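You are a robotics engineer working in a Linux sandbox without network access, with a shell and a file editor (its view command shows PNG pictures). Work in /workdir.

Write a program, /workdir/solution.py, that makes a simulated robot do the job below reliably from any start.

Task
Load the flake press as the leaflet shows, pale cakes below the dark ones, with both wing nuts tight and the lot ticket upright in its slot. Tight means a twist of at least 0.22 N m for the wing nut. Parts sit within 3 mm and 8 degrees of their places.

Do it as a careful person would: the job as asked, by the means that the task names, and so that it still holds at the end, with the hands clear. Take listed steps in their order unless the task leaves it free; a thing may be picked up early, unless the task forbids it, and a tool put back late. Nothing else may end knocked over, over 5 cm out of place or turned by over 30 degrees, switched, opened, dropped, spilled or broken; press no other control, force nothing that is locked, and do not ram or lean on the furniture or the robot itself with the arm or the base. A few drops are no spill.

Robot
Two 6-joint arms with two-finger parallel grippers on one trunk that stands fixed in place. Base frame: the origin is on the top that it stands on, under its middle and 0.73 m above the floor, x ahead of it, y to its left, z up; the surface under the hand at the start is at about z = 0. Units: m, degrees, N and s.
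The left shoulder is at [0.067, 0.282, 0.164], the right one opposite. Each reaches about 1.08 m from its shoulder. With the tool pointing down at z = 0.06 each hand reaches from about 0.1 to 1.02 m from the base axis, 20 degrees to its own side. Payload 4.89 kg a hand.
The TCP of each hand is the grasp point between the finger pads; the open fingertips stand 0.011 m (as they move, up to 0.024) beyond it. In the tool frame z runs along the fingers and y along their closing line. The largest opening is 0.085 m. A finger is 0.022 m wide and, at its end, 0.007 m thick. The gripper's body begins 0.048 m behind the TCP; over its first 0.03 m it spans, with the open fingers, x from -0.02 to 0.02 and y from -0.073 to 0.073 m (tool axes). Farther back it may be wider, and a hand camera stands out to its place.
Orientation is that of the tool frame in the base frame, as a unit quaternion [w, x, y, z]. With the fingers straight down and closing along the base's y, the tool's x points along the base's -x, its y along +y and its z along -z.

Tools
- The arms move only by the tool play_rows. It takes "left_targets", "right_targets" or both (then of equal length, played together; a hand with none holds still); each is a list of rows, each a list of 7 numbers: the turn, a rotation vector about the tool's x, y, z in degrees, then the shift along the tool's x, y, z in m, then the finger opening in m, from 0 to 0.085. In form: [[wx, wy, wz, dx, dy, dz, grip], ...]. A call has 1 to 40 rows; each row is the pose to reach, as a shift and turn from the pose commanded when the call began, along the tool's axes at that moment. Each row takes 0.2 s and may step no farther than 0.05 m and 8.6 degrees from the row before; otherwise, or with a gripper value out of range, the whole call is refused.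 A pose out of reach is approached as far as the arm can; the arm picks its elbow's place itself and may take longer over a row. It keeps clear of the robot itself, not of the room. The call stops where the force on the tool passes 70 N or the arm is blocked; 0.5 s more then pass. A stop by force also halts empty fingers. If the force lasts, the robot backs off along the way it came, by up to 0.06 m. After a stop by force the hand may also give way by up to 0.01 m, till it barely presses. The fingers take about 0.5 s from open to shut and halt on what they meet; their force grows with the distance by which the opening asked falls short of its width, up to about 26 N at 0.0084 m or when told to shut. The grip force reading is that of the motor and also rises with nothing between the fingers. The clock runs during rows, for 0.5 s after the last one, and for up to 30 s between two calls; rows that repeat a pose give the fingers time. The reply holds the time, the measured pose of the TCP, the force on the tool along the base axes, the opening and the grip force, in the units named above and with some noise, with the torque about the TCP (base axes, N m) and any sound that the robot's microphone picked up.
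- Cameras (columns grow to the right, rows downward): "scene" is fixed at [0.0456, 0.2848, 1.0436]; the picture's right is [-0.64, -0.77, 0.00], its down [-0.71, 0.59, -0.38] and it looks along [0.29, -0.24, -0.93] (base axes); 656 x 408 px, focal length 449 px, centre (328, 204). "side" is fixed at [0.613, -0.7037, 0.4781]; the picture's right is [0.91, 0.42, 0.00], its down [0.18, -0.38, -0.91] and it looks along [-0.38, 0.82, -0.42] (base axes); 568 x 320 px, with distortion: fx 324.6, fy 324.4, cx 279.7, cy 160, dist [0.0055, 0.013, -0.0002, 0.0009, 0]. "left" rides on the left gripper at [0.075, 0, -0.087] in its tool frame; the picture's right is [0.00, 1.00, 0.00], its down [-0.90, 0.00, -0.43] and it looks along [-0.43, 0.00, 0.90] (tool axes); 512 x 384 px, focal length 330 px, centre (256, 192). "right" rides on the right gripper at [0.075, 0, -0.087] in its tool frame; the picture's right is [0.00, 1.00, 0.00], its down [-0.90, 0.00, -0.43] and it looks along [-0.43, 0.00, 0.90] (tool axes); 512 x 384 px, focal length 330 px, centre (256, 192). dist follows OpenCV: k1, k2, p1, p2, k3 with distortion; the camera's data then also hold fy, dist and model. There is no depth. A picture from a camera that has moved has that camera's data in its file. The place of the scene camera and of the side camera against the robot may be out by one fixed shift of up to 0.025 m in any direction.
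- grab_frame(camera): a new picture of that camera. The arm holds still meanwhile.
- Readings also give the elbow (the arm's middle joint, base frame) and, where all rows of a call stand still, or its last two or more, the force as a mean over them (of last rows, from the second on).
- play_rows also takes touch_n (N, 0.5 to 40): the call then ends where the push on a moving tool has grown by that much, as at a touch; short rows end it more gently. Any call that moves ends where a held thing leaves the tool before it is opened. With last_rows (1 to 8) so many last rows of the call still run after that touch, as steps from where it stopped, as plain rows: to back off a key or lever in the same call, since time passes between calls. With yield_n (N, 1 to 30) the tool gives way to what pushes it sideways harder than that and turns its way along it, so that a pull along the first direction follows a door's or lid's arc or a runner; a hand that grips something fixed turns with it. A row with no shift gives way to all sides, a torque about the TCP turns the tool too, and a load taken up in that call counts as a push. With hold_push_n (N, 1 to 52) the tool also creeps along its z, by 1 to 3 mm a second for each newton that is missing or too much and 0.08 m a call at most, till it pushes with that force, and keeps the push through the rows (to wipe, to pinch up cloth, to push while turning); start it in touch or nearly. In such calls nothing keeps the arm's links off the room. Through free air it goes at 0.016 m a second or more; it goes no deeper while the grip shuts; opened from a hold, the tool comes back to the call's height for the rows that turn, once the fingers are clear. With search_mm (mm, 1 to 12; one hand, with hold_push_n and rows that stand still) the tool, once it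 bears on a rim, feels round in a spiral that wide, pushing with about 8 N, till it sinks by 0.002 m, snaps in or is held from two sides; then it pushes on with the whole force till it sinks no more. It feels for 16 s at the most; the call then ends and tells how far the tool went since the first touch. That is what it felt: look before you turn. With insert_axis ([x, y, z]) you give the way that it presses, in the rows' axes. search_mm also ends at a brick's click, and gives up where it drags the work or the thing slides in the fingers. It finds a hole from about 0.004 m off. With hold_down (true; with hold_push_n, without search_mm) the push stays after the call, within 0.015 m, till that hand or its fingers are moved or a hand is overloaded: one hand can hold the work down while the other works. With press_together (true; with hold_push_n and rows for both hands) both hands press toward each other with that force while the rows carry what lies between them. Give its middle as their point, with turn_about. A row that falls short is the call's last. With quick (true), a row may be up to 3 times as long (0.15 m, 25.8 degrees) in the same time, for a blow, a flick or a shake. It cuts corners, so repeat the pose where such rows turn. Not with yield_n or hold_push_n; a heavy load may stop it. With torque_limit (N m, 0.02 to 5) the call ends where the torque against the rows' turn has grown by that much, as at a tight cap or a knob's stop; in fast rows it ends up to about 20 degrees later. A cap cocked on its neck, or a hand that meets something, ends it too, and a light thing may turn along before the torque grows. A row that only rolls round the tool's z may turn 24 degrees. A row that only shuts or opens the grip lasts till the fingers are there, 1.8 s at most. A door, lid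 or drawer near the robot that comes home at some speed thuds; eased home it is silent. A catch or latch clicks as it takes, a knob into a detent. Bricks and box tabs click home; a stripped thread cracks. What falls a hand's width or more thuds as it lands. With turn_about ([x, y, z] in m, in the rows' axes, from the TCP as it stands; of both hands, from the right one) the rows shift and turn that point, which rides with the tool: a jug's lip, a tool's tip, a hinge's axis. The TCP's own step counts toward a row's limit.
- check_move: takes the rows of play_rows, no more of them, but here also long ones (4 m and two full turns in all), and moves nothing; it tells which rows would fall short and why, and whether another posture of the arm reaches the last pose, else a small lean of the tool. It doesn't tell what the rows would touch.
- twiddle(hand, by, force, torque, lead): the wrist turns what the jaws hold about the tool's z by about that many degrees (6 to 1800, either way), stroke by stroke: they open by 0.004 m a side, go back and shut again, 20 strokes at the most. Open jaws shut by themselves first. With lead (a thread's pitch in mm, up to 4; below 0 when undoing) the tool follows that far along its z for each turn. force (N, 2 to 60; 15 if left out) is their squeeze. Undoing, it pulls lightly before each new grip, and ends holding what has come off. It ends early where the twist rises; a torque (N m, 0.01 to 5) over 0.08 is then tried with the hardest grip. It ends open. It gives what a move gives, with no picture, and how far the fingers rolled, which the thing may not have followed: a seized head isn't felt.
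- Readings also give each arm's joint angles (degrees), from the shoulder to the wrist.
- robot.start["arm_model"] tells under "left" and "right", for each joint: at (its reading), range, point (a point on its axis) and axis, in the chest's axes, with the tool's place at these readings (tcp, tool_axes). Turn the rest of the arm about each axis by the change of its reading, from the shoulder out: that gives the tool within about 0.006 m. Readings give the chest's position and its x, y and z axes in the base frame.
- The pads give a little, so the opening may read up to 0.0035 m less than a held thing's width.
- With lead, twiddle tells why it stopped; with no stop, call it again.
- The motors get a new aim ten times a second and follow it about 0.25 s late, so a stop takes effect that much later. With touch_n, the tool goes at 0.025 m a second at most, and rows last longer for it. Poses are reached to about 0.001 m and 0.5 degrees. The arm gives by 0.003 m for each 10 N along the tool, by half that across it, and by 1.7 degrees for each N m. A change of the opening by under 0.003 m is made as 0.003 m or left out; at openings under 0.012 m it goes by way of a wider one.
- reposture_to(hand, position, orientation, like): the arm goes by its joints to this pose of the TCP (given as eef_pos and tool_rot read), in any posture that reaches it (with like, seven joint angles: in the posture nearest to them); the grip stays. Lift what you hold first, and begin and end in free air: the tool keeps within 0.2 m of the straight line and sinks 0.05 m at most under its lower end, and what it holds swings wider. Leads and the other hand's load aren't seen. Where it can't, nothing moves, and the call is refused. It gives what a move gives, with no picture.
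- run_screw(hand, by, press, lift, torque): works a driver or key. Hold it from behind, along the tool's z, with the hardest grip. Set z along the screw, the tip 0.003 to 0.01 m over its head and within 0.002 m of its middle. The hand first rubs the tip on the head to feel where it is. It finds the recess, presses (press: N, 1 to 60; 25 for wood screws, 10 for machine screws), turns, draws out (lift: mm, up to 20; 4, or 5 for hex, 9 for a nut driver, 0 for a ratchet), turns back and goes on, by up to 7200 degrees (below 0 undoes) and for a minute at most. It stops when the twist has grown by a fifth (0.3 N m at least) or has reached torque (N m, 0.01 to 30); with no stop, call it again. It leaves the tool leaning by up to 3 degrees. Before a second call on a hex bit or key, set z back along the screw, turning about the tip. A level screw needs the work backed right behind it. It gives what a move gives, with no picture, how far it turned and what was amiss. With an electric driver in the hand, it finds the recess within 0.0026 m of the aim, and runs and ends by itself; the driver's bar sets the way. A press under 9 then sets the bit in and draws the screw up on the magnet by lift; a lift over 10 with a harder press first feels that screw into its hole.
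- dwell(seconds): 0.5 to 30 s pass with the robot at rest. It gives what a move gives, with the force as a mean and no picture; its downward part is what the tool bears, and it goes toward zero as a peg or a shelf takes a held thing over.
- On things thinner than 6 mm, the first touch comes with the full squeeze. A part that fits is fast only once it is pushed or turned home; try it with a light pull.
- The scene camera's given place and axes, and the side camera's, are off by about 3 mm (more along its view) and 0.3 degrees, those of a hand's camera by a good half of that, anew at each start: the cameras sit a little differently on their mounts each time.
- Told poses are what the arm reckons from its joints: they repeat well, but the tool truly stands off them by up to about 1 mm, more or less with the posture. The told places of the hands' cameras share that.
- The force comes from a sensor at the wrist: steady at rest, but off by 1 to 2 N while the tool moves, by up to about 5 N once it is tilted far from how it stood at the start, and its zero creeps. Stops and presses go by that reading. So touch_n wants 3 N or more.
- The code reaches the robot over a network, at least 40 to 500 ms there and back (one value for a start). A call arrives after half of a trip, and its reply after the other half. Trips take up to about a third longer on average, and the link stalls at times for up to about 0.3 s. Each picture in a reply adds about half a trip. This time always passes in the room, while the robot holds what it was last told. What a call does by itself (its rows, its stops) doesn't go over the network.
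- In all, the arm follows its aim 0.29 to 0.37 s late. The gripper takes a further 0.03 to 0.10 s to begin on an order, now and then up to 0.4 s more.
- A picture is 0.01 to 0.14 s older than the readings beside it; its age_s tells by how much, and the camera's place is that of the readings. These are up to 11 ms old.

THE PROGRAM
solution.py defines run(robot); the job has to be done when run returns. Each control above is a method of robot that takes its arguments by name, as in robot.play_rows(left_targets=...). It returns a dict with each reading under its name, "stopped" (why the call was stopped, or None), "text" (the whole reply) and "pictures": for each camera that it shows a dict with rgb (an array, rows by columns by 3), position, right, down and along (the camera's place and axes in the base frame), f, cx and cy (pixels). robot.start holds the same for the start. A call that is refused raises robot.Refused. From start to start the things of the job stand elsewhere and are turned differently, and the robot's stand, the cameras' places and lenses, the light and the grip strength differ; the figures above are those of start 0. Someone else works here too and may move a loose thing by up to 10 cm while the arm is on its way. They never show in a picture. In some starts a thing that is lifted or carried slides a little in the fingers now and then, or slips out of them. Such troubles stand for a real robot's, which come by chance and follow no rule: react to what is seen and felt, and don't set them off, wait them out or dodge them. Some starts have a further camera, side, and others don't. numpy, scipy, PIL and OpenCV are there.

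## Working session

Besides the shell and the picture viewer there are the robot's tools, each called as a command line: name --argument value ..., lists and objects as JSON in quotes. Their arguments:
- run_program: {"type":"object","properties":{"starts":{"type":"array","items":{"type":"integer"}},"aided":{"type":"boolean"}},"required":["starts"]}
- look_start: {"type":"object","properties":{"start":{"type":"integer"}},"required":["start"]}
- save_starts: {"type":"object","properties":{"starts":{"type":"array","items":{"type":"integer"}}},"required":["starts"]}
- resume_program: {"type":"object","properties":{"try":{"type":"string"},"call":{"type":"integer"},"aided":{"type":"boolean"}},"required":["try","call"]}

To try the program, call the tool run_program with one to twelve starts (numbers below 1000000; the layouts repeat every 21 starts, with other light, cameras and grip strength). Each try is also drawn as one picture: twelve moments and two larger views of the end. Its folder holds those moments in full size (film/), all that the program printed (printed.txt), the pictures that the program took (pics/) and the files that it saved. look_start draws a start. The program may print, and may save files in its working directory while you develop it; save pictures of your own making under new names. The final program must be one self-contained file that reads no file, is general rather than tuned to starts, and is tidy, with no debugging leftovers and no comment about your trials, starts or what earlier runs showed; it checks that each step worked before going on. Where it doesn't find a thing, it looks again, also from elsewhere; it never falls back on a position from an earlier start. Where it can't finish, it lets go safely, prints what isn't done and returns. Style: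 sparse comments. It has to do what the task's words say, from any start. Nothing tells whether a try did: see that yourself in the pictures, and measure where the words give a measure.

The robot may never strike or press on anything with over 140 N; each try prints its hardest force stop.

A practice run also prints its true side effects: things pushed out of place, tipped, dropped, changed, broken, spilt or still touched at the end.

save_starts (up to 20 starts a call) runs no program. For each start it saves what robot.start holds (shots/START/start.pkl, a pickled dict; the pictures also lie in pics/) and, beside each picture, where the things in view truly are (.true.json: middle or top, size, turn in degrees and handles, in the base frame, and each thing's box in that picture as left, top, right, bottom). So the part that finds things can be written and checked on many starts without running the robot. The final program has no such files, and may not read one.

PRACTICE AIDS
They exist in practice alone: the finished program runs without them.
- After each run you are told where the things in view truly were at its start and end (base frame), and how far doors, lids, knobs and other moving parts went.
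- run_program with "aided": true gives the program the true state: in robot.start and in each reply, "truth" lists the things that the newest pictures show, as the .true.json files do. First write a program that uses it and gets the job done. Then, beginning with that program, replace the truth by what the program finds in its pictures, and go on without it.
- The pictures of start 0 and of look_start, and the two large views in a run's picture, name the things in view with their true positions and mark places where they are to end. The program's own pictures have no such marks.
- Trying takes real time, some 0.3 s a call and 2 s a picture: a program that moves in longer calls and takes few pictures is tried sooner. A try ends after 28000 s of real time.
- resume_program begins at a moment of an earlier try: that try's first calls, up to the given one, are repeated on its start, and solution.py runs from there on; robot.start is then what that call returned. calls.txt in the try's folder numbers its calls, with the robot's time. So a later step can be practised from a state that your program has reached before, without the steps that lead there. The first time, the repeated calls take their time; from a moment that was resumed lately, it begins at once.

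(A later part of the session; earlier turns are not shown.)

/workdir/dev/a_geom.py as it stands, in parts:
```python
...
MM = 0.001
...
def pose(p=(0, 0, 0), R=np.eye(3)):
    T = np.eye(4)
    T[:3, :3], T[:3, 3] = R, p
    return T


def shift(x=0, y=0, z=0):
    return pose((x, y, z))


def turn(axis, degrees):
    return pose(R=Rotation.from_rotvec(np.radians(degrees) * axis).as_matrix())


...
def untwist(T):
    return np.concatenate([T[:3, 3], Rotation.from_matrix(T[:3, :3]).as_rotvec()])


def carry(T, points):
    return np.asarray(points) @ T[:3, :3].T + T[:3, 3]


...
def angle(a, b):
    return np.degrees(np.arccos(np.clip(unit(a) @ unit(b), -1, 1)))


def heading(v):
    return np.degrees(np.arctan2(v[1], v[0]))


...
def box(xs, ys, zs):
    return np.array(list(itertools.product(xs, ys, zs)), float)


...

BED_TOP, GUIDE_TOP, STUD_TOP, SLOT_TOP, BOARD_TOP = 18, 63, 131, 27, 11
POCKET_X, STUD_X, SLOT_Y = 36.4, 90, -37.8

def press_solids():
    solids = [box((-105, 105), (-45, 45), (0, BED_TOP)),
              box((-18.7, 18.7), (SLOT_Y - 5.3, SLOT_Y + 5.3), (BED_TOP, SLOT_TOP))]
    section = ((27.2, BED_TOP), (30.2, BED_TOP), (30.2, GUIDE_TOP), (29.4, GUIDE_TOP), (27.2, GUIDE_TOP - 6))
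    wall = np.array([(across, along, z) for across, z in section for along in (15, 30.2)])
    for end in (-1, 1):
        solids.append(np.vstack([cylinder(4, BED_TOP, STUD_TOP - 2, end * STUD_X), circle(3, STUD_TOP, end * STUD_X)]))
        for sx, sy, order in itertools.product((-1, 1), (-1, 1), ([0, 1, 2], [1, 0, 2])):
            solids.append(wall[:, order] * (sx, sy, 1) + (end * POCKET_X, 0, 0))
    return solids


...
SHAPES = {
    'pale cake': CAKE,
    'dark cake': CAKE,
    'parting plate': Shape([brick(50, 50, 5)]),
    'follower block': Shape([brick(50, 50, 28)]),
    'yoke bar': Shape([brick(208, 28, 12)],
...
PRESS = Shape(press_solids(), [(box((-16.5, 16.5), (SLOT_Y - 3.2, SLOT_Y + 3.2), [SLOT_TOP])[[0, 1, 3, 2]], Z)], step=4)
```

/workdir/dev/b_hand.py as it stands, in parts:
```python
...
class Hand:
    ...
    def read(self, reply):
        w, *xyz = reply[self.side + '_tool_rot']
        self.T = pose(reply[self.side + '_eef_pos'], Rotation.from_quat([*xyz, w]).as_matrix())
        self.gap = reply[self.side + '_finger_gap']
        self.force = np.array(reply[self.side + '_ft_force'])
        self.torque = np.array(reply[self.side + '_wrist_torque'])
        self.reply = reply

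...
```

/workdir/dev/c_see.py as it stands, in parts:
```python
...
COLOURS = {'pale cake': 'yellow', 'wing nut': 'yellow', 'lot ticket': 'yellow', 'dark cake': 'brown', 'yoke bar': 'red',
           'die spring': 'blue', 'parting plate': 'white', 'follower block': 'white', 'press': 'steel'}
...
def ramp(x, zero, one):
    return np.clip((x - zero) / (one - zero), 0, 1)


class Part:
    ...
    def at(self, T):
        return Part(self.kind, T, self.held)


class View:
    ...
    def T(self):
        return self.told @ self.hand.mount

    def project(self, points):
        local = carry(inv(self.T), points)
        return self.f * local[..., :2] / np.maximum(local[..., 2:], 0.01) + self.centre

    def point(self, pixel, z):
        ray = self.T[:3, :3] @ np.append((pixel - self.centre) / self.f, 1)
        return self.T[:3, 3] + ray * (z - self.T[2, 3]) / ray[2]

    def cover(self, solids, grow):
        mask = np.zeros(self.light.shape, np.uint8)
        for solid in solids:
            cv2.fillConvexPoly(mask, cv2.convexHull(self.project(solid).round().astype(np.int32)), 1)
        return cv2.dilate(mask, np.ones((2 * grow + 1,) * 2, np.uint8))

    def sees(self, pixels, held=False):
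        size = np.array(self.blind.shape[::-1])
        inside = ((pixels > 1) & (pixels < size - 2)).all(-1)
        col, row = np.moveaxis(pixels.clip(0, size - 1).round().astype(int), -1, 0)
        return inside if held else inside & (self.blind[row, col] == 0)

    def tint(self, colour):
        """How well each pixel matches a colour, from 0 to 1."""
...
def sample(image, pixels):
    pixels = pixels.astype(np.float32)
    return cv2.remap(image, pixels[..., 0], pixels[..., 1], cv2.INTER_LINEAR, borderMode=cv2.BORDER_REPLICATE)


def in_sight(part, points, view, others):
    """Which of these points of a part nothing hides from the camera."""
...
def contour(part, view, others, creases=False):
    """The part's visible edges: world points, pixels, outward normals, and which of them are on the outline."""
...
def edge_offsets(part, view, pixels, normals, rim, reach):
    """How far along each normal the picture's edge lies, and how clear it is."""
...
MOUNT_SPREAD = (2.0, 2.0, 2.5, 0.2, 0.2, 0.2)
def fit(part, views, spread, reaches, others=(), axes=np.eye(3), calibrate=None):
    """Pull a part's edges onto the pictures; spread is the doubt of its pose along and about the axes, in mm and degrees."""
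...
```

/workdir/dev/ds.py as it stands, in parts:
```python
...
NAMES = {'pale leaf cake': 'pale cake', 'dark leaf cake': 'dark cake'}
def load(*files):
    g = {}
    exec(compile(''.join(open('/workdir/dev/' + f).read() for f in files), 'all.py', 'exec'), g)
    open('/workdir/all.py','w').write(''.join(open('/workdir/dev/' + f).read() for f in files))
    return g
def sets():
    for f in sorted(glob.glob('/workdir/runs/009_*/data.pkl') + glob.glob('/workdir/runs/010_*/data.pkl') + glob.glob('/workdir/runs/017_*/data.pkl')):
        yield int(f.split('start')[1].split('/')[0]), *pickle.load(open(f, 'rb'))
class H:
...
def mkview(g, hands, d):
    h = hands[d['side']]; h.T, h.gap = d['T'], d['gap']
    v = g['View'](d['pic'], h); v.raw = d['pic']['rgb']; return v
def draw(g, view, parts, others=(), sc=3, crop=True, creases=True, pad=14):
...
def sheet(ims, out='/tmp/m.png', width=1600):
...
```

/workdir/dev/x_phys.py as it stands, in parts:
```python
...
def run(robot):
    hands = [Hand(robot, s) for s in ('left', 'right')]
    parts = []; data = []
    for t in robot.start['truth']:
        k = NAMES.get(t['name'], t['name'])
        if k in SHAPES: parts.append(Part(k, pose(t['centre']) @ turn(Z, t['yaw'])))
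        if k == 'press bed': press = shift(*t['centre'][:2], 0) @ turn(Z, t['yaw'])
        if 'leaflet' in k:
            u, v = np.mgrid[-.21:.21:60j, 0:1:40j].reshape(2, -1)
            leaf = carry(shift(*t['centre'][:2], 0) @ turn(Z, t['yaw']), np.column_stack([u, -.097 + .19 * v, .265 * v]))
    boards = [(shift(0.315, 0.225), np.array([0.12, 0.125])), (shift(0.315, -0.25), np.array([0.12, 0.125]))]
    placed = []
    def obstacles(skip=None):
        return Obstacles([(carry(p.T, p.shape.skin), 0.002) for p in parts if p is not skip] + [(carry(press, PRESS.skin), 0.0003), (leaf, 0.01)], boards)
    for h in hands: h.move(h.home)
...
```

View /tmp/m.png

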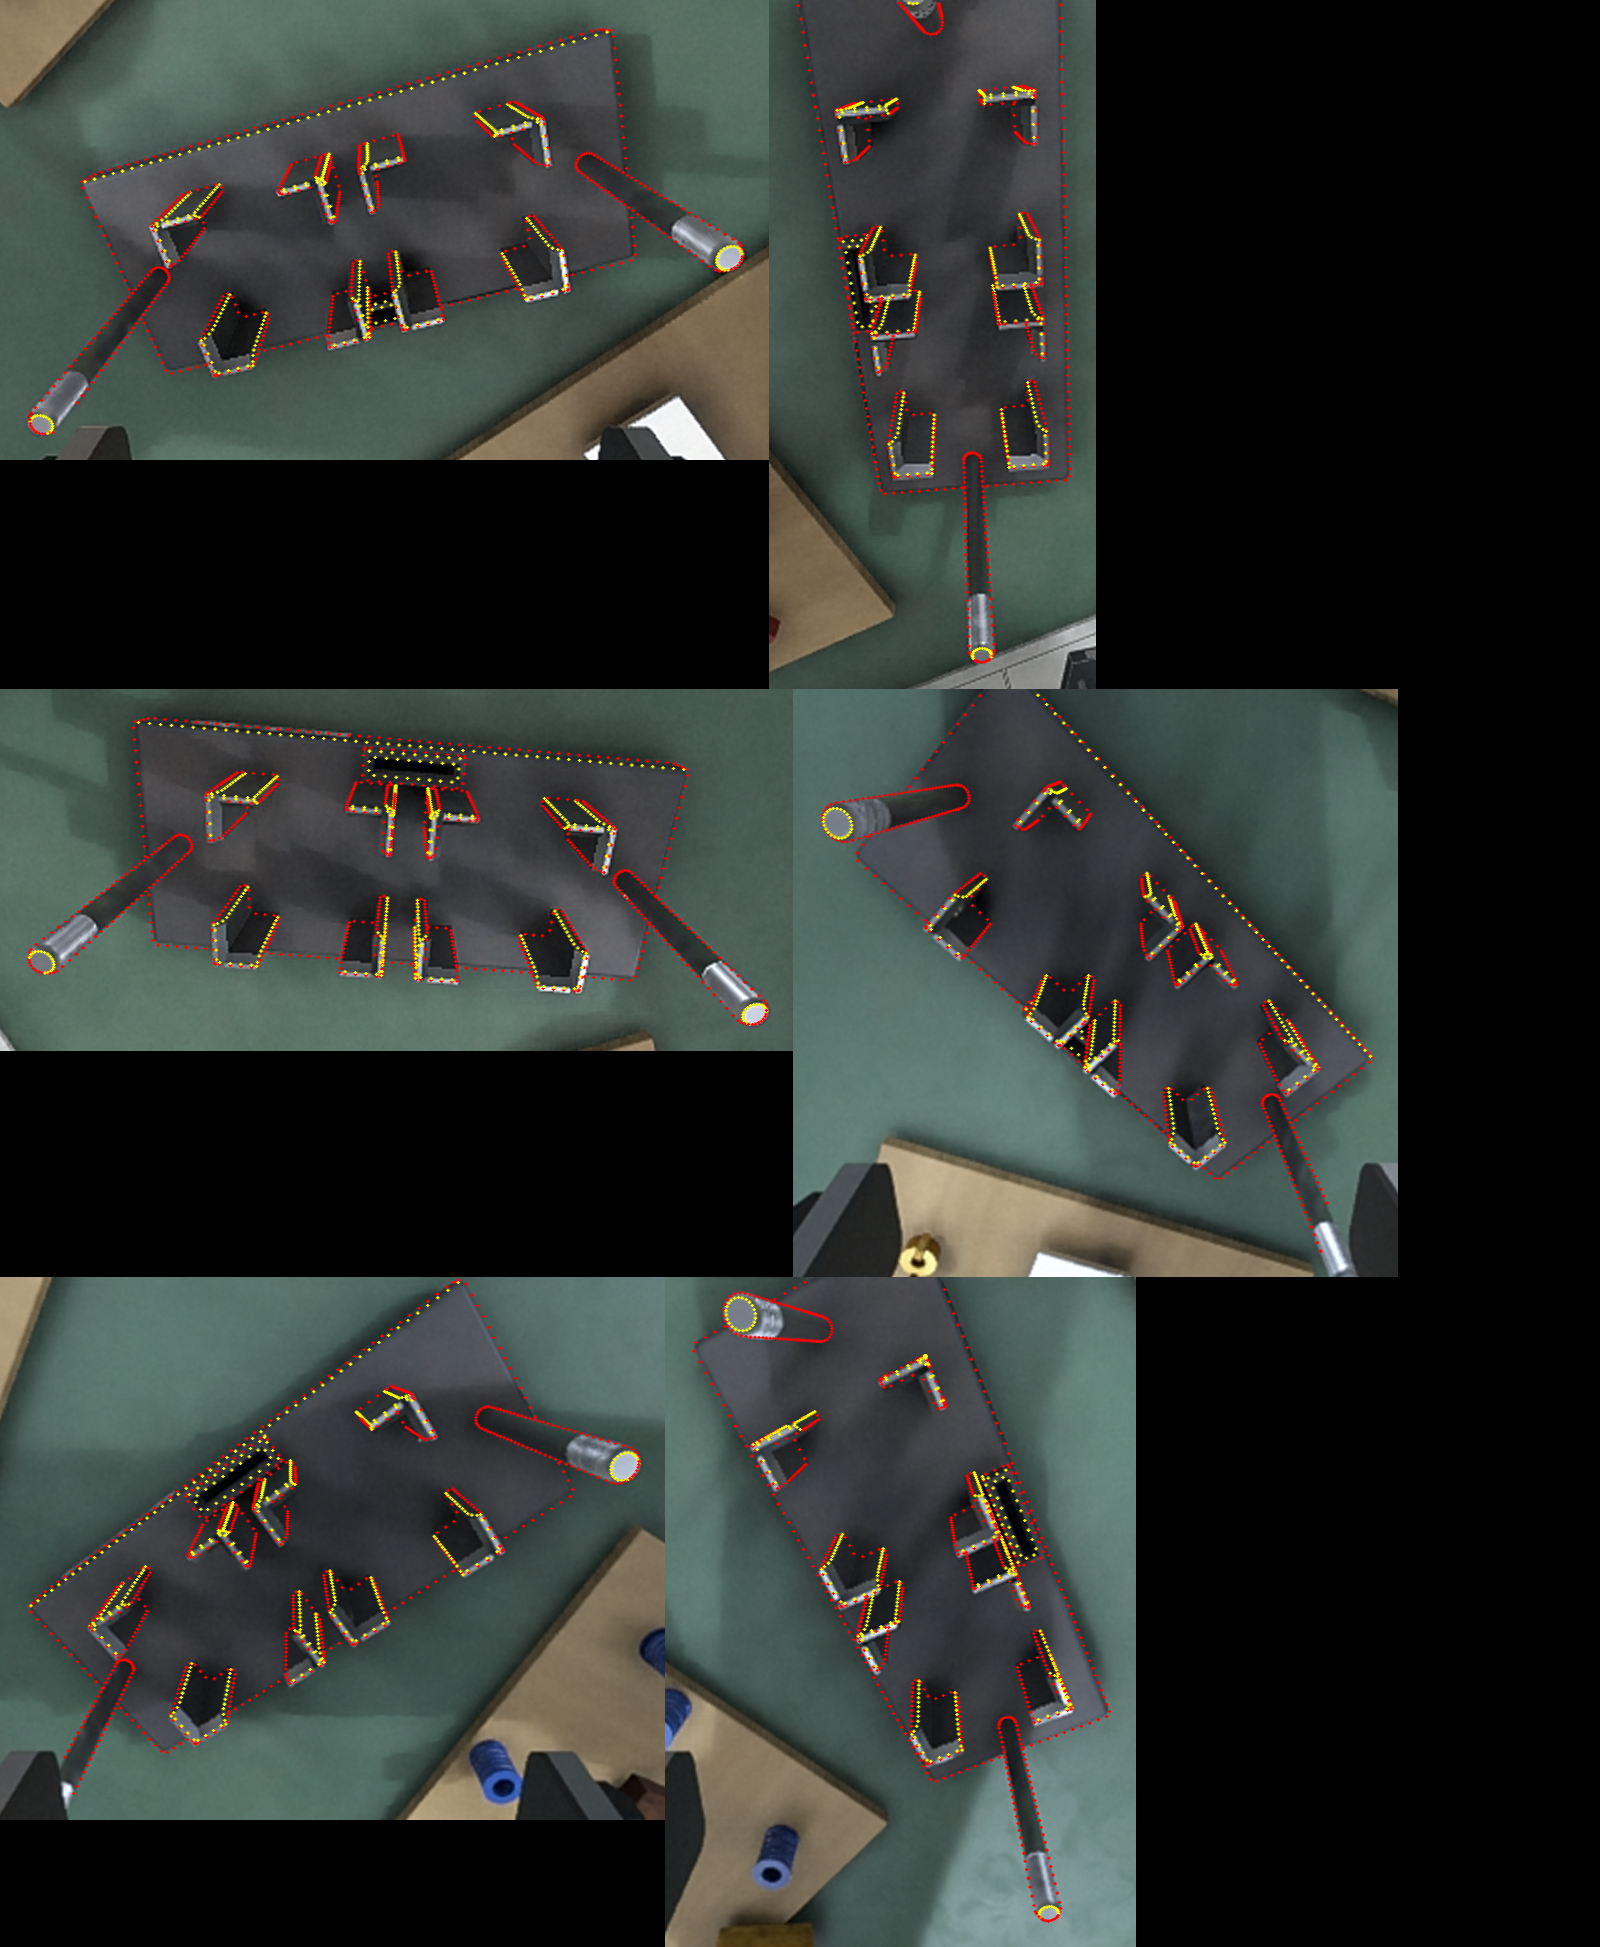

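```bash
cd /workdir; cat > /tmp/t2.py <<'E'
import sys,time; sys.path.insert(0,'/workdir/dev')
from ds import *
g=load('a_geom.py','b_hand.py','c_see.py'); globals().update(g)
names=['bedtop_x','bedtop_y','bedtop_z','bedbot_x','bedbot_y','guide_z','guide_out','guide_in','guide_end','pocket','stud_z','stud_r','stud_x','slot_y','slot_z']
def D(P):
    x,y,z=(P*1000).T; d=np.zeros((len(P),len(names),3)); sx,sy=np.sign(x),np.sign(y)
    bed=(z<18.01)&((abs(x)>104.9)|(abs(y)>44.9)); top=bed&(z>17.9)
    d[:,0,0]=top*(abs(x)>104.9)*sx; d[:,1,1]=top*(abs(y)>44.9)*sy; d[:,2,2]=top
    d[:,3,0]=(bed&~top)*(abs(x)>104.9)*sx; d[:,4,1]=(bed&~top)*(abs(y)>44.9)*sy
    gd=~bed&(abs(x)<70)&(abs(y)<31); lx=x-sx*POCKET_X; ax=abs(lx); ay=abs(y)
    d[:,5,2]=gd*(z>GUIDE_TOP-0.1)
    for c,a,s in((0,ax,np.sign(lx)),(1,ay,sy)):
        d[:,6,c]=gd*(a>30.1)*s; d[:,7,c]=gd*((abs(a-27.2)<.05)|(abs(a-29.4)<.05))*s; d[:,8,c]=gd*(abs(a-15)<.05)*s
    d[:,9,0]=gd*sx
    sd=~bed&(abs(x)>80); d[:,10,2]=sd*(z>STUD_TOP-2.1); r=np.column_stack([x-sx*90,y]); r/=norm(r,axis=1)[:,None]+1e-9; d[:,11,:2]=r*sd[:,None]; d[:,12,0]=sd*sx
    sl=~bed&(y<-31); d[:,13,1]=sl; d[:,14,2]=sl*(z>26.9)
    return d
blocks=[]
for st,truth,data in sets():
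    hands={s:H(s) for s in('left','right')}
    V=[(l,c,mkview(g,hands,d)) for l,c,d in data]
    t=[t for t in truth if t['name']=='press bed'][0]; T0=shift(*t['centre'][:2])@turn(Z,t['yaw'])
    for s,h in hands.items():
        vs=[v for l,c,v in V if l=='press' and v.hand is h]
        p=fit(Part('press',T0),vs,(10,10,0.5,0.1,0.1,5),(8,6,4,3,3,2,2,1.5),calibrate=h)
        R=[];
        for v in vs:
            w,px,n,rim,L=contour(p,v,[],True); off,cl=edge_offsets(p,v,px,n,rim,2.0)
            local=carry(inv(v.T),w); pull=np.column_stack([n,-(n*local[:,:2]).sum(1)/local[:,2]])*v.f/local[:,2:]
            al=pull@v.T[:3,:3].T@p.T[:3,:3]; P=carry(inv(p.T),w)
            R.append(np.column_stack([al*MM,np.cross(P,al)*np.pi/180,-pull*MM,-np.cross(local,pull)*np.pi/180,(D(P)*al[:,None]).sum(2)*MM,off,cl*L.clip(0,1)]))
        m=untwist(h.mount); blocks.append((np.vstack(R),np.r_[np.zeros(6),m[:3]/MM,np.degrees(m[3:])]))
n=len(blocks);K=len(names);x=np.zeros(12*n+K)
for it in range(8):
    A=np.zeros((len(x),)*2);b=np.zeros(len(x))
    for i,(R,m) in enumerate(blocks):
        idx=np.r_[12*i:12*i+12,12*n:12*n+K];J=R[:,:-2];r=R[:,-2]-J@x[idx];w=0.25*R[:,-1]/.36/(1+(r/.6)**2)
        A[np.ix_(idx,idx)]+=J.T@(J*w[:,None]);b[idx]+=J.T@(w*R[:,-2])
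        k=1/np.array((10,10,.3,.05,.05,5,*MOUNT_SPREAD))**2; A[idx[:12],idx[:12]]+=k; b[idx[:12]]-=k*m
    A[np.arange(12*n,len(x)),np.arange(12*n,len(x))]+=0.1; A[12*n+2,12*n+2]+=1e4; A[12*n+12,12*n+12]+=1e4
    x=np.linalg.solve(A,b)
print(dict(zip(names,x[12*n:].round(2).tolist())))
M=np.array([x[12*i+6:12*i+12]+blocks[i][1][6:] for i in range(n)]);print(M.mean(0).round(2),M.std(0).round(2))
E
python3 /tmp/t2.py
```

```text
{'bedtop_x': -0.01, 'bedtop_y': -0.31, 'bedtop_z': -0.0, 'bedbot_x': -1.12, 'bedbot_y': 0.15, 'guide_z': -0.15, 'guide_out': -0.32, 'guide_in': 0.33, 'guide_end': 0.15, 'pocket': 0.11, 'stud_z': 0.89, 'stud_r': -0.01, 'stud_x': -0.0, 'slot_y': -0.05, 'slot_z': 3.13}
[ 0.08  0.24 -2.23 -0.09  0.02  0.01] [1.22 1.1  1.27 0.1  0.08 0.04]
```

```bash
cd /workdir; sed -i 's/; A\[12\*n+12,12\*n+12\]+=1e4//' /tmp/t2.py; sed -i 's/SLOT_TOP, BOARD_TOP = 18, 63, 131, 27, 11/SLOT_TOP, BOARD_TOP = 18, 63, 131, 30, 11/; s/= 36.4, 90, -37.8/= 36.2, 89.2, -37.6/' dev/a_geom.py; sed -i 's/sx\*90/sx*STUD_X/; s/(z>26.9)/(z>SLOT_TOP-.1)/' /tmp/t2.py; python3 /tmp/t2.py; python3 /tmp/t1.py | cut -c1-110
```

```text
{'bedtop_x': -0.13, 'bedtop_y': -0.29, 'bedtop_z': -0.0, 'bedbot_x': -1.41, 'bedbot_y': 0.1, 'guide_z': 0.09, 'guide_out': -0.32, 'guide_in': 0.42, 'guide_end': 0.14, 'pocket': 0.26, 'stud_z': 0.74, 'stud_r': -0.03, 'stud_x': 0.58, 'slot_y': -0.13, 'slot_z': 0.59}
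[ 0.11  0.15 -1.78 -0.11  0.01  0.01] [1.24 1.09 1.28 0.1  0.08 0.05]
0 left 3 err [ 0.4  0.4 -0. ] [-0.1  -0.03  0.34] mount [-0.6  0.5 -0.1] [0.04 0.08 0.04] 0.83 0.2
0 right 3 err [ 0.8  1.2 -0.1] [ 0.1  -0.03  0.3 ] mount [-0.5  1.2 -2.6] [-0.08 -0.19 -0.08] 0.83 0.2
22 left 3 err [0.1 0.4 0. ] [ 0.08 -0.05 -0.31] mount [ 1.4 -0.9 -0.3] [ 0.08 -0.   -0.02] 0.82 0.2
22 right 3 err [ 0.1 -0.2  0. ] [ 0.06  0.02 -0.04] mount [0.4 1.5 1.5] [-0.09 -0.03 -0.02] 0.78 0.2
25 left 3 err [-1.2  1.1 -0. ] [-0.04  0.14 -0.34] mount [-2.8  0.7 -0.9] [0.1  0.05 0.07] 0.8 0.3
25 right 3 err [0.2 0.4 0. ] [-0.07  0.06 -0.3 ] mount [-0.4  0.7  1.4] [0.2  0.25 0.12] 0.8 0.2
27 left 3 err [0.2 0.7 0. ] [-0.02 -0.08  0.35] mount [ 0.5 -0.4 -0.2] [-0.31 -0.03 -0.02] 0.87 0.2
27 right 3 err [ 1.6  0.3 -0. ] [-0.04  0.05  0.34] mount [1.1 0.6 0.1] [-0.37  0.2   0.09] 0.81 0.2
28 left 3 err [ 1.  -0.7  0.1] [-0.1   0.02  0.11] mount [ 0.3 -1.2  0.7] [0.06 0.03 0.02] 0.82 0.2
28 right 3 err [-1.  -0.7 -0. ] [-0.13  0.07  0.31] mount [-0.2 -0.5 -1.6] [-0.05 -0.04 -0.01] 0.81 0.2
29 left 3 err [-0.5  0.3 -0.1] [-0.11  0.09 -0.27] mount [ 2.7 -0.4 -3. ] [-0.06 -0.04 -0.06] 0.83 0.2
29 right 3 err [ 0.3 -0.2 -0.1] [-0.16  0.1  -0.25] mount [-1.1  2.2 -0.4] [ 0.06 -0.06 -0.01] 0.82 0.2
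30 left 3 err [0.9 0.2 0.1] [ 0.   -0.09 -0.  ] mount [-0.6 -1.4  0.9] [-0.01 -0.1  -0.04] 0.82 0.2
30 right 3 err [ 1.2 -0.2 -0.1] [ 0.01 -0.04  0.41] mount [ 1.3  1.6 -2.9] [-0.07 -0.08 -0.06] 0.8 0.2
35 left 3 err [ 0.1 -0.5 -0. ] [-0.08 -0.02  0.01] mount [ 1.1 -0.6 -1. ] [-0.04  0.04  0.02] 0.86 0.2
35 right 3 err [-0.1 -0.7  0. ] [-0.1  -0.02 -0.11] mount [-0.8 -1.4 -0.8] [-0.19  0.06  0.05] 0.84 0.2
```

```bash
cd /workdir; python3 - <<'E'
s=open('dev/a_geom.py').read()
s=s.replace("box((-105, 105), (-45, 45), (0, BED_TOP))","box((-104.2, 104.2), (-44.6, 44.6), (0, BED_TOP))")
s=s.replace("((27.2, BED_TOP), (30.2, BED_TOP), (30.2, GUIDE_TOP), (29.4, GUIDE_TOP), (27.2, GUIDE_TOP - 6))","((27.3, BED_TOP), (29.8, BED_TOP), (29.8, GUIDE_TOP), (29.4, GUIDE_TOP), (27.3, GUIDE_TOP - 6))").replace("for along in (15, 30.2)","for along in (15, 29.8)")
open('dev/a_geom.py','w').write(s)
E
cat > dev/c_find.py <<'E'


# ---------------------------------------------------------------- finding things

CELL = 0.003
CHART = np.moveaxis(np.mgrid[0.02:0.75:CELL, -0.75:0.75:CELL], 0, -1)
BOARD_HALF = np.array([0.114, 0.114])
LEAFLET = box((0,), (-0.21, 0.21), (0,)), box((0.193,), (-0.21, 0.21), (0.265,))
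LOOSE, FLAT = (15, 15, 10, 12, 12, 25), (15, 15, 0.3, 0.05, 0.05, 25)
SURE = 0.5


def chart(views, colour, z):
    """The bench from above at this height: 1 where it has the colour, -1 where not, 0 where unseen."""
    total, count = 0, 1e-6
    for view in views:
        pixels = view.project(np.dstack([CHART, np.full(CHART.shape[:2], z)]))
        seen = view.sees(pixels)
        total, count = total + seen * (2 * sample(view.tint(colour), pixels) - 1), count + seen
    return (total / count).astype(np.float32)


def find_patch(image, inner, outer, yaws):
    """Where the image is high in the inner rectangle and low in the rest of the outer one: (score, pose)."""
    reach = int(norm(np.abs(outer).max(0)) / CELL) + 1
    cells = np.moveaxis(np.mgrid[-reach:reach + 1, -reach:reach + 1], 0, -1) * CELL
    best = -np.inf, None
    for yaw in yaws:
        local = cells @ turn(Z, yaw)[:2, :2]
        inside, within = (ramp(np.minimum(local - low, high - local).min(2), -CELL / 2, CELL / 2) for low, high in (inner, outer))
        kernel = inside / inside.sum() - (within - inside) / (within - inside).sum()
        scores = cv2.filter2D(image, -1, kernel, borderType=cv2.BORDER_CONSTANT) / 2
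        if scores.max() > best[0]:
            best = scores.max(), shift(*CHART[np.unravel_index(scores.argmax(), scores.shape)]) @ turn(Z, yaw)
    return best


def within(T, half):
    return (np.abs((CHART - T[:2, 3]) @ T[:2, :2]) < half).all(2)


def find_leaflet(views):
    image = chart(views, 'white', 0.004) - chart(views, 'mat', 0)
    score, T = find_patch(image / 2, ((0, -0.21), (0.02, 0.21)), ((-0.02, -0.25), (0.02, 0.25)), range(-20, 21, 2))
    return carry(T, np.vstack(LEAFLET)) if score > 0.35 else None


def find_boards(views):
    image = (chart(views, 'wood', BOARD_TOP * MM) - chart(views, 'mat', BOARD_TOP * MM)) / 2
    boards = []
    for _ in range(2):
        score, T = find_patch(image, (-BOARD_HALF, BOARD_HALF), (-BOARD_HALF - 0.012, BOARD_HALF + 0.012), range(-45, 45))
        if score > 0.35:
            boards.append(T)
            image[within(T, BOARD_HALF)] = -1
    return boards


def find_press(views):
    """The press's pose, but for which of its long sides has the slot."""
    half = PRESS.size[:2] / 2
    score, T = find_patch(chart(views, 'steel', BED_TOP * MM), (-half, half), (-half - 0.02, half + 0.02), range(0, 180, 3))
    return T if score > 0.25 else None


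def slot_darkness(press, views, others):
    line = np.linspace((-12, SLOT_Y, SLOT_TOP + 0.5), (12, SLOT_Y, SLOT_TOP + 0.5), 25) * MM
    light = [sample(view.light, view.project(carry(press.T, line))[None])[0][in_sight(press, line, view, others)]
             - np.median(view.light[view.tint('steel') > 0.5]) for view in views]
    return -np.concatenate([*light, [0]]).mean()


def resting(kind):
    """The turns in which a part may come to lie."""
    if kind == 'wing nut':
        ways = [(np.eye(4), 180), (turn(X, 122), 360)] + [(turn(X, 90) @ turn(Z, roll), 360) for roll in (-22, 22)]
    else:
        ways = [(np.eye(4), {'die spring': 1, 'yoke bar': 180, 'lot ticket': 180}.get(kind, 90)), (turn(X, 90), 180)]
    return [turn(Z, yaw) @ R for R, span in ways for yaw in range(0, span, 10 if kind == 'yoke bar' else 30)]


def right_way_up(part):
    if part.kind != 'wing nut' and part.T[2, 2] < 0:
        part.T = part.T @ turn(X, 180)
    return part


def foot(part):
    return carry(part.T, part.shape.corners)[:, 2].min()


def recognise(kinds, view, pixels, views, others, floor):
    """The part that best explains what this view shows at one of these pixels."""
    views = [v for v in views if v.sees(v.project(view.point(pixels[0], 0.02)))]
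    reach = 8 if view.T[2, 3] > 0.35 else 14
    guesses = []
    for kind, pixel in itertools.product(kinds, pixels):
        ground = floor(view.point(pixel, 0.02)[None])[0]
        tries = [Part(kind, pose(view.point(pixel, ground - foot(Part(kind, R)))) @ R) for R in resting(kind)]
        tries = [fit(part, [view], FLAT, (reach, reach * 0.6), others) for part in tries]
        guesses += sorted(tries, key=lambda part: -part.score)[:7 if kind == 'wing nut' else 3]
    best = max(part.score for part in guesses)
    guesses = [fit(part, views, LOOSE, (reach, reach * 0.7, 5, 4, 3, 2, 2), others) for part in guesses if part.score > best - 0.3]
    guesses = [right_way_up(part) for part in guesses if -0.008 < foot(part) < 0.11]
    return max(guesses, key=lambda part: part.score + 0.02 * part.upright, default=None)


def blobs(view, mask):
    """Patches of a mask that are the size of a part or two: (rank, pixels at their middle, the patch)."""
    count, labels, stats, middles = cv2.connectedComponentsWithStats(mask)
    hidden = cv2.dilate(np.pad(view.blind, 1, constant_values=1), np.ones((7, 7), np.uint8))[1:-1, 1:-1]
    depth = cv2.distanceTransform(mask, cv2.DIST_L2, 3)
    for i in range(1, count):
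        area = stats[i, cv2.CC_STAT_AREA] * (view.T[2, 3] / view.f) ** 2
        if 0.00009 < area < 0.013 and stats[i, cv2.CC_STAT_AREA] > 20:
            patch = labels == i
            thickest = np.array(np.unravel_index((depth * patch).argmax(), mask.shape)[::-1], float)
            yield area - hidden[patch].any(), [middles[i]] + [thickest] * int(norm(thickest - middles[i]) > 8), patch


def find_parts(views, kinds, known, floor):
    """All parts of these kinds that the views show besides the known ones."""
    found = []
    for colour in dict.fromkeys(COLOURS[kind] for kind in kinds):
        masks = [cv2.morphologyEx((view.tint(colour) > 0.5).astype(np.uint8), cv2.MORPH_CLOSE, np.ones((3, 3), np.uint8))
                 * (1 - view.blind) for view in views]
        fresh = [part for part in known if part.colour == colour]
        for _ in range(25):
            for (view, mask), part in itertools.product(zip(views, masks), fresh):
                mask &= 1 - view.cover([carry(part.T, solid) for solid in part.shape.solids], 3)
            spots = [(*blob, view, mask) for view, mask in zip(views, masks) for blob in blobs(view, mask)
                     if on_bench(view.point(blob[1][0], 0.02))]
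            if not spots:
                break
            _, pixels, patch, view, mask = max(spots, key=lambda spot: spot[0])
            part = recognise([k for k in kinds if COLOURS[k] == colour], view, pixels, views, known + found, floor)
            fresh = [part] if part and part.score > SURE and not any(overlap(part, p) for p in known + found) else []
            found += fresh
            if not fresh:
                mask[patch] = 0
    return sorted(found, key=lambda part: -part.score)


def on_bench(point):
    return 0.04 < point[0] < 0.66 and abs(point[1]) < 0.64


def overlap(part, other):
    return other.kind != 'press' and (np.abs(carry(inv(other.T), part.T[:3, 3])) < other.shape.size / 2).all()
E
cat > /tmp/t3.py <<'E'
import sys,time; sys.path.insert(0,'/workdir/dev')
from ds import *
g=load('a_geom.py','b_hand.py','c_see.py','c_find.py'); globals().update(g)
ims=[]
for st,truth,data in sets():
    hands={s:H(s) for s in('left','right')}
    V=[(l,c,mkview(g,hands,d)) for l,c,d in data]
    S=[v for l,c,v in V if l=='survey']; t0=time.time()
    lf=find_leaflet(S); 
    for v in S: v.blind|=v.cover([lf],4)
    B=find_boards(S); P=find_press(S); t1=time.time()
    tp=[t for t in truth if t['name']=='press bed'][0]; tl=[t for t in truth if 'leaflet' in t['name']]
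    print('==',st,'leaf',lf.mean(0).round(3),round(heading(lf[1]-lf[0])-180),[(t['centre'][:2],t['yaw']) for t in tl],'boards',[(b[:2,3].round(3).tolist(),round(heading(b[:,0]))) for b in B],'press',P[:2,3].round(3),round(heading(P[:,0])),tp['centre'][:2],tp['yaw'])
    def floor(p):
        z=np.zeros(len(p))
        for T in B: z[(np.abs(carry(inv(T),p)[:,:2])<BOARD_HALF).all(1)]=0.011
        return z
    press=fit(Part('press',P),S,FLAT,(6,4,3,2))
    for s,h in hands.items():
        vs=[v for l,c,v in V if l=='press' and v.hand is h]
        p=fit(Part('press',shift(*tp['centre'][:2])@turn(Z,tp['yaw'])),vs,FLAT,(8,6,4,3,3,2,2,1.5),calibrate=h)
        print('   slot',[round(slot_darkness(p.at(p.T@turn(Z,a)),vs,[]),2) for a in(0,180)],end='')
    F=find_parts(S,list(SHAPES),[press],floor); print('  time',round(t1-t0,1),round(time.time()-t1,1))
    used=set();o=[]
    for t in truth:
        k=NAMES.get(t['name'],t['name'])
        if k not in SHAPES: continue
        p=min(F,key=lambda p:norm(p.T[:3,3]-t['centre'])); used.add(id(p)); e=(p.T[:3,3]-t['centre'])*1000; tilt=angle(p.T[:3,2],Z)
        bad=p.kind!=k or norm(e)>4 or abs(tilt-t['tilt'])>8 or p.score<0.65
        if bad: print('   ',k,'->',p.kind,e.round(1),round(tilt),t['tilt'],round(p.score,2))
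    for p in F:
        if id(p) not in used: print('    extra',p.kind,p.T[:3,3].round(3),round(p.score,2))
    if st in(0,25): ims+=[draw(g,v,F,sc=1.5,crop=False,creases=False) for v in S[1:3]]
sheet(ims)
E
python3 /tmp/t3.py
```

```text
== 0 leaf [0.584 0.048 0.132] -92 [([0.587, 0.046], -91.0)] boards [([0.314, -0.15], -1), ([0.314, 0.324], -1)] press [0.278 0.09 ] 156 [0.279, 0.089] -25.0
   slot [np.float64(1.32), np.float64(-0.26)]   slot [np.float64(1.58), np.float64(-0.1)]  time 2.4 11.3
    extra die spring [ 0.526 -0.412  0.012] 0.58
    extra die spring [ 0.545 -0.357  0.014] 0.56
    extra parting plate [ 0.406 -0.471  0.027] 0.51
    extra die spring [ 0.534 -0.389  0.015] 0.5
== 22 leaf [0.602 0.051 0.132] -90 [([0.604, 0.054], -90.0)] boards [([0.314, -0.249], -1), ([0.317, 0.225], -1)] press [ 0.314 -0.027] 165 [0.315, -0.027] -14.0
   slot [np.float64(0.58), np.float64(-0.09)]   slot [np.float64(1.65), np.float64(-0.07)]  time 2.0 13.9
    dark cake -> dark cake [0.1 0.3 0.5] 2 0 0.52
    extra die spring [ 0.547 -0.456  0.006] 0.55
== 25 leaf [0.584 0.081 0.132] -92 [] boards [([0.311, -0.15], -1), ([0.317, 0.324], 1)] press [0.356 0.108] 177 [0.357, 0.109] 176.0
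   slot [np.float64(1.83), np.float64(-0.01)]   slot [np.float64(1.2), np.float64(-0.13)]  time 1.9 12.2
    dark cake -> dark cake [ 1.8 -0.4 -3.9] 4 0 0.62
    follower block -> follower block [ 2.2 -0.3 -3.4] 60 0 0.92
    dark cake -> dark cake [ 1.2 -0.9 -2.8] 10 0 0.56
    wing nut -> wing nut [ 1.3 -0.6  3. ] 1 0 0.54
== 27 leaf [ 0.581 -0.096  0.132] -92 [([0.585, -0.094], -91.0)] boards [([0.314, -0.303], 1), ([0.314, 0.174], -1)] press [ 0.338 -0.066] 90 [0.338, -0.063] -90.0
   slot [np.float64(0.67), np.float64(-0.07)]   slot [np.float64(0.44), np.float64(-0.14)]  time 2.0 13.7
    extra parting plate [ 0.301 -0.141  0.021] 0.53
== 28 leaf [0.596 0.054 0.132] -88 [([0.595, 0.057], -87.0)] boards [([0.317, -0.15], 0), ([0.32, 0.324], -1)] press [0.329 0.072] 21 [0.327, 0.074] 20.0
   slot [np.float64(1.44), np.float64(-0.27)]   slot [np.float64(1.44), np.float64(-0.1)]  time 2.1 13.2
    dark cake -> dark cake [ 1.3 -0.8 -0.9] 2 0 0.6
    dark cake -> dark cake [ 1.6 -0.5 -0.7] 4 0 0.61
    extra die spring [ 0.534 -0.389  0.009] 0.65
    extra die spring [ 0.543 -0.358  0.014] 0.55
    extra die spring [ 0.526 -0.41   0.011] 0.53
== 29 leaf [0.578 0.087 0.132] -92 [([0.58, 0.088], -91.0)] boards [([0.317, -0.135], 2), ([0.311, 0.33], 2)] press [0.284 0.096] 174 [0.284, 0.095] 173.0
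   slot [np.float64(1.7), np.float64(-0.13)]   slot [np.float64(1.27), np.float64(-0.2)]  time 2.2 13.0
    extra die spring [ 0.535 -0.389  0.006] 0.66
    extra die spring [ 0.527 -0.413  0.007] 0.53
    extra die spring [ 0.546 -0.355  0.013] 0.52
== 30 leaf [0.582 0.039 0.132] -90 [([0.586, 0.041], -90.0)] boards [([0.314, -0.15], 0), ([0.317, 0.327], 1)] press [0.302 0.057] 21 [0.303, 0.059] -159.0
   slot [np.float64(1.66), np.float64(-0.05)]   slot [np.float64(0.98), np.float64(-0.14)]  time 1.9 12.5
    dark cake -> pale cake [24.1 86.8  0.3] 1 0 0.77
    dark cake -> dark cake [-0.6 -0.5  2.5] 11 0 0.6
    wing nut -> wing nut [ 76.9 -32.8  14.1] 4 90 0.74
    extra die spring [ 0.544 -0.355  0.012] 0.52
    extra die spring [ 0.525 -0.409  0.012] 0.52
== 35 leaf [ 0.611 -0.024  0.132] -92 [([0.612, -0.025], -91.0)] boards [([0.314, -0.249], 1), ([0.314, 0.222], 1)] press [ 0.317 -0.015] 90 [0.315, -0.015] -90.0
   slot [np.float64(0.46), np.float64(-0.1)]   slot [np.float64(0.48), np.float64(-0.13)]  time 1.9 15.3
    dark cake -> dark cake [ 0.4 -1.4  0.2] 6 0 0.61
    extra parting plate [ 0.277 -0.092  0.025] 0.66
    extra die spring [ 0.46  -0.572  0.012] 0.64
    extra parting plate [ 0.281 -0.093  0.024] 0.63
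    extra die spring [ 0.545 -0.456  0.007] 0.57
    extra parting plate [ 0.45  -0.425  0.028] 0.51
    extra die spring [ 0.442 -0.581  0.016] 0.5
```

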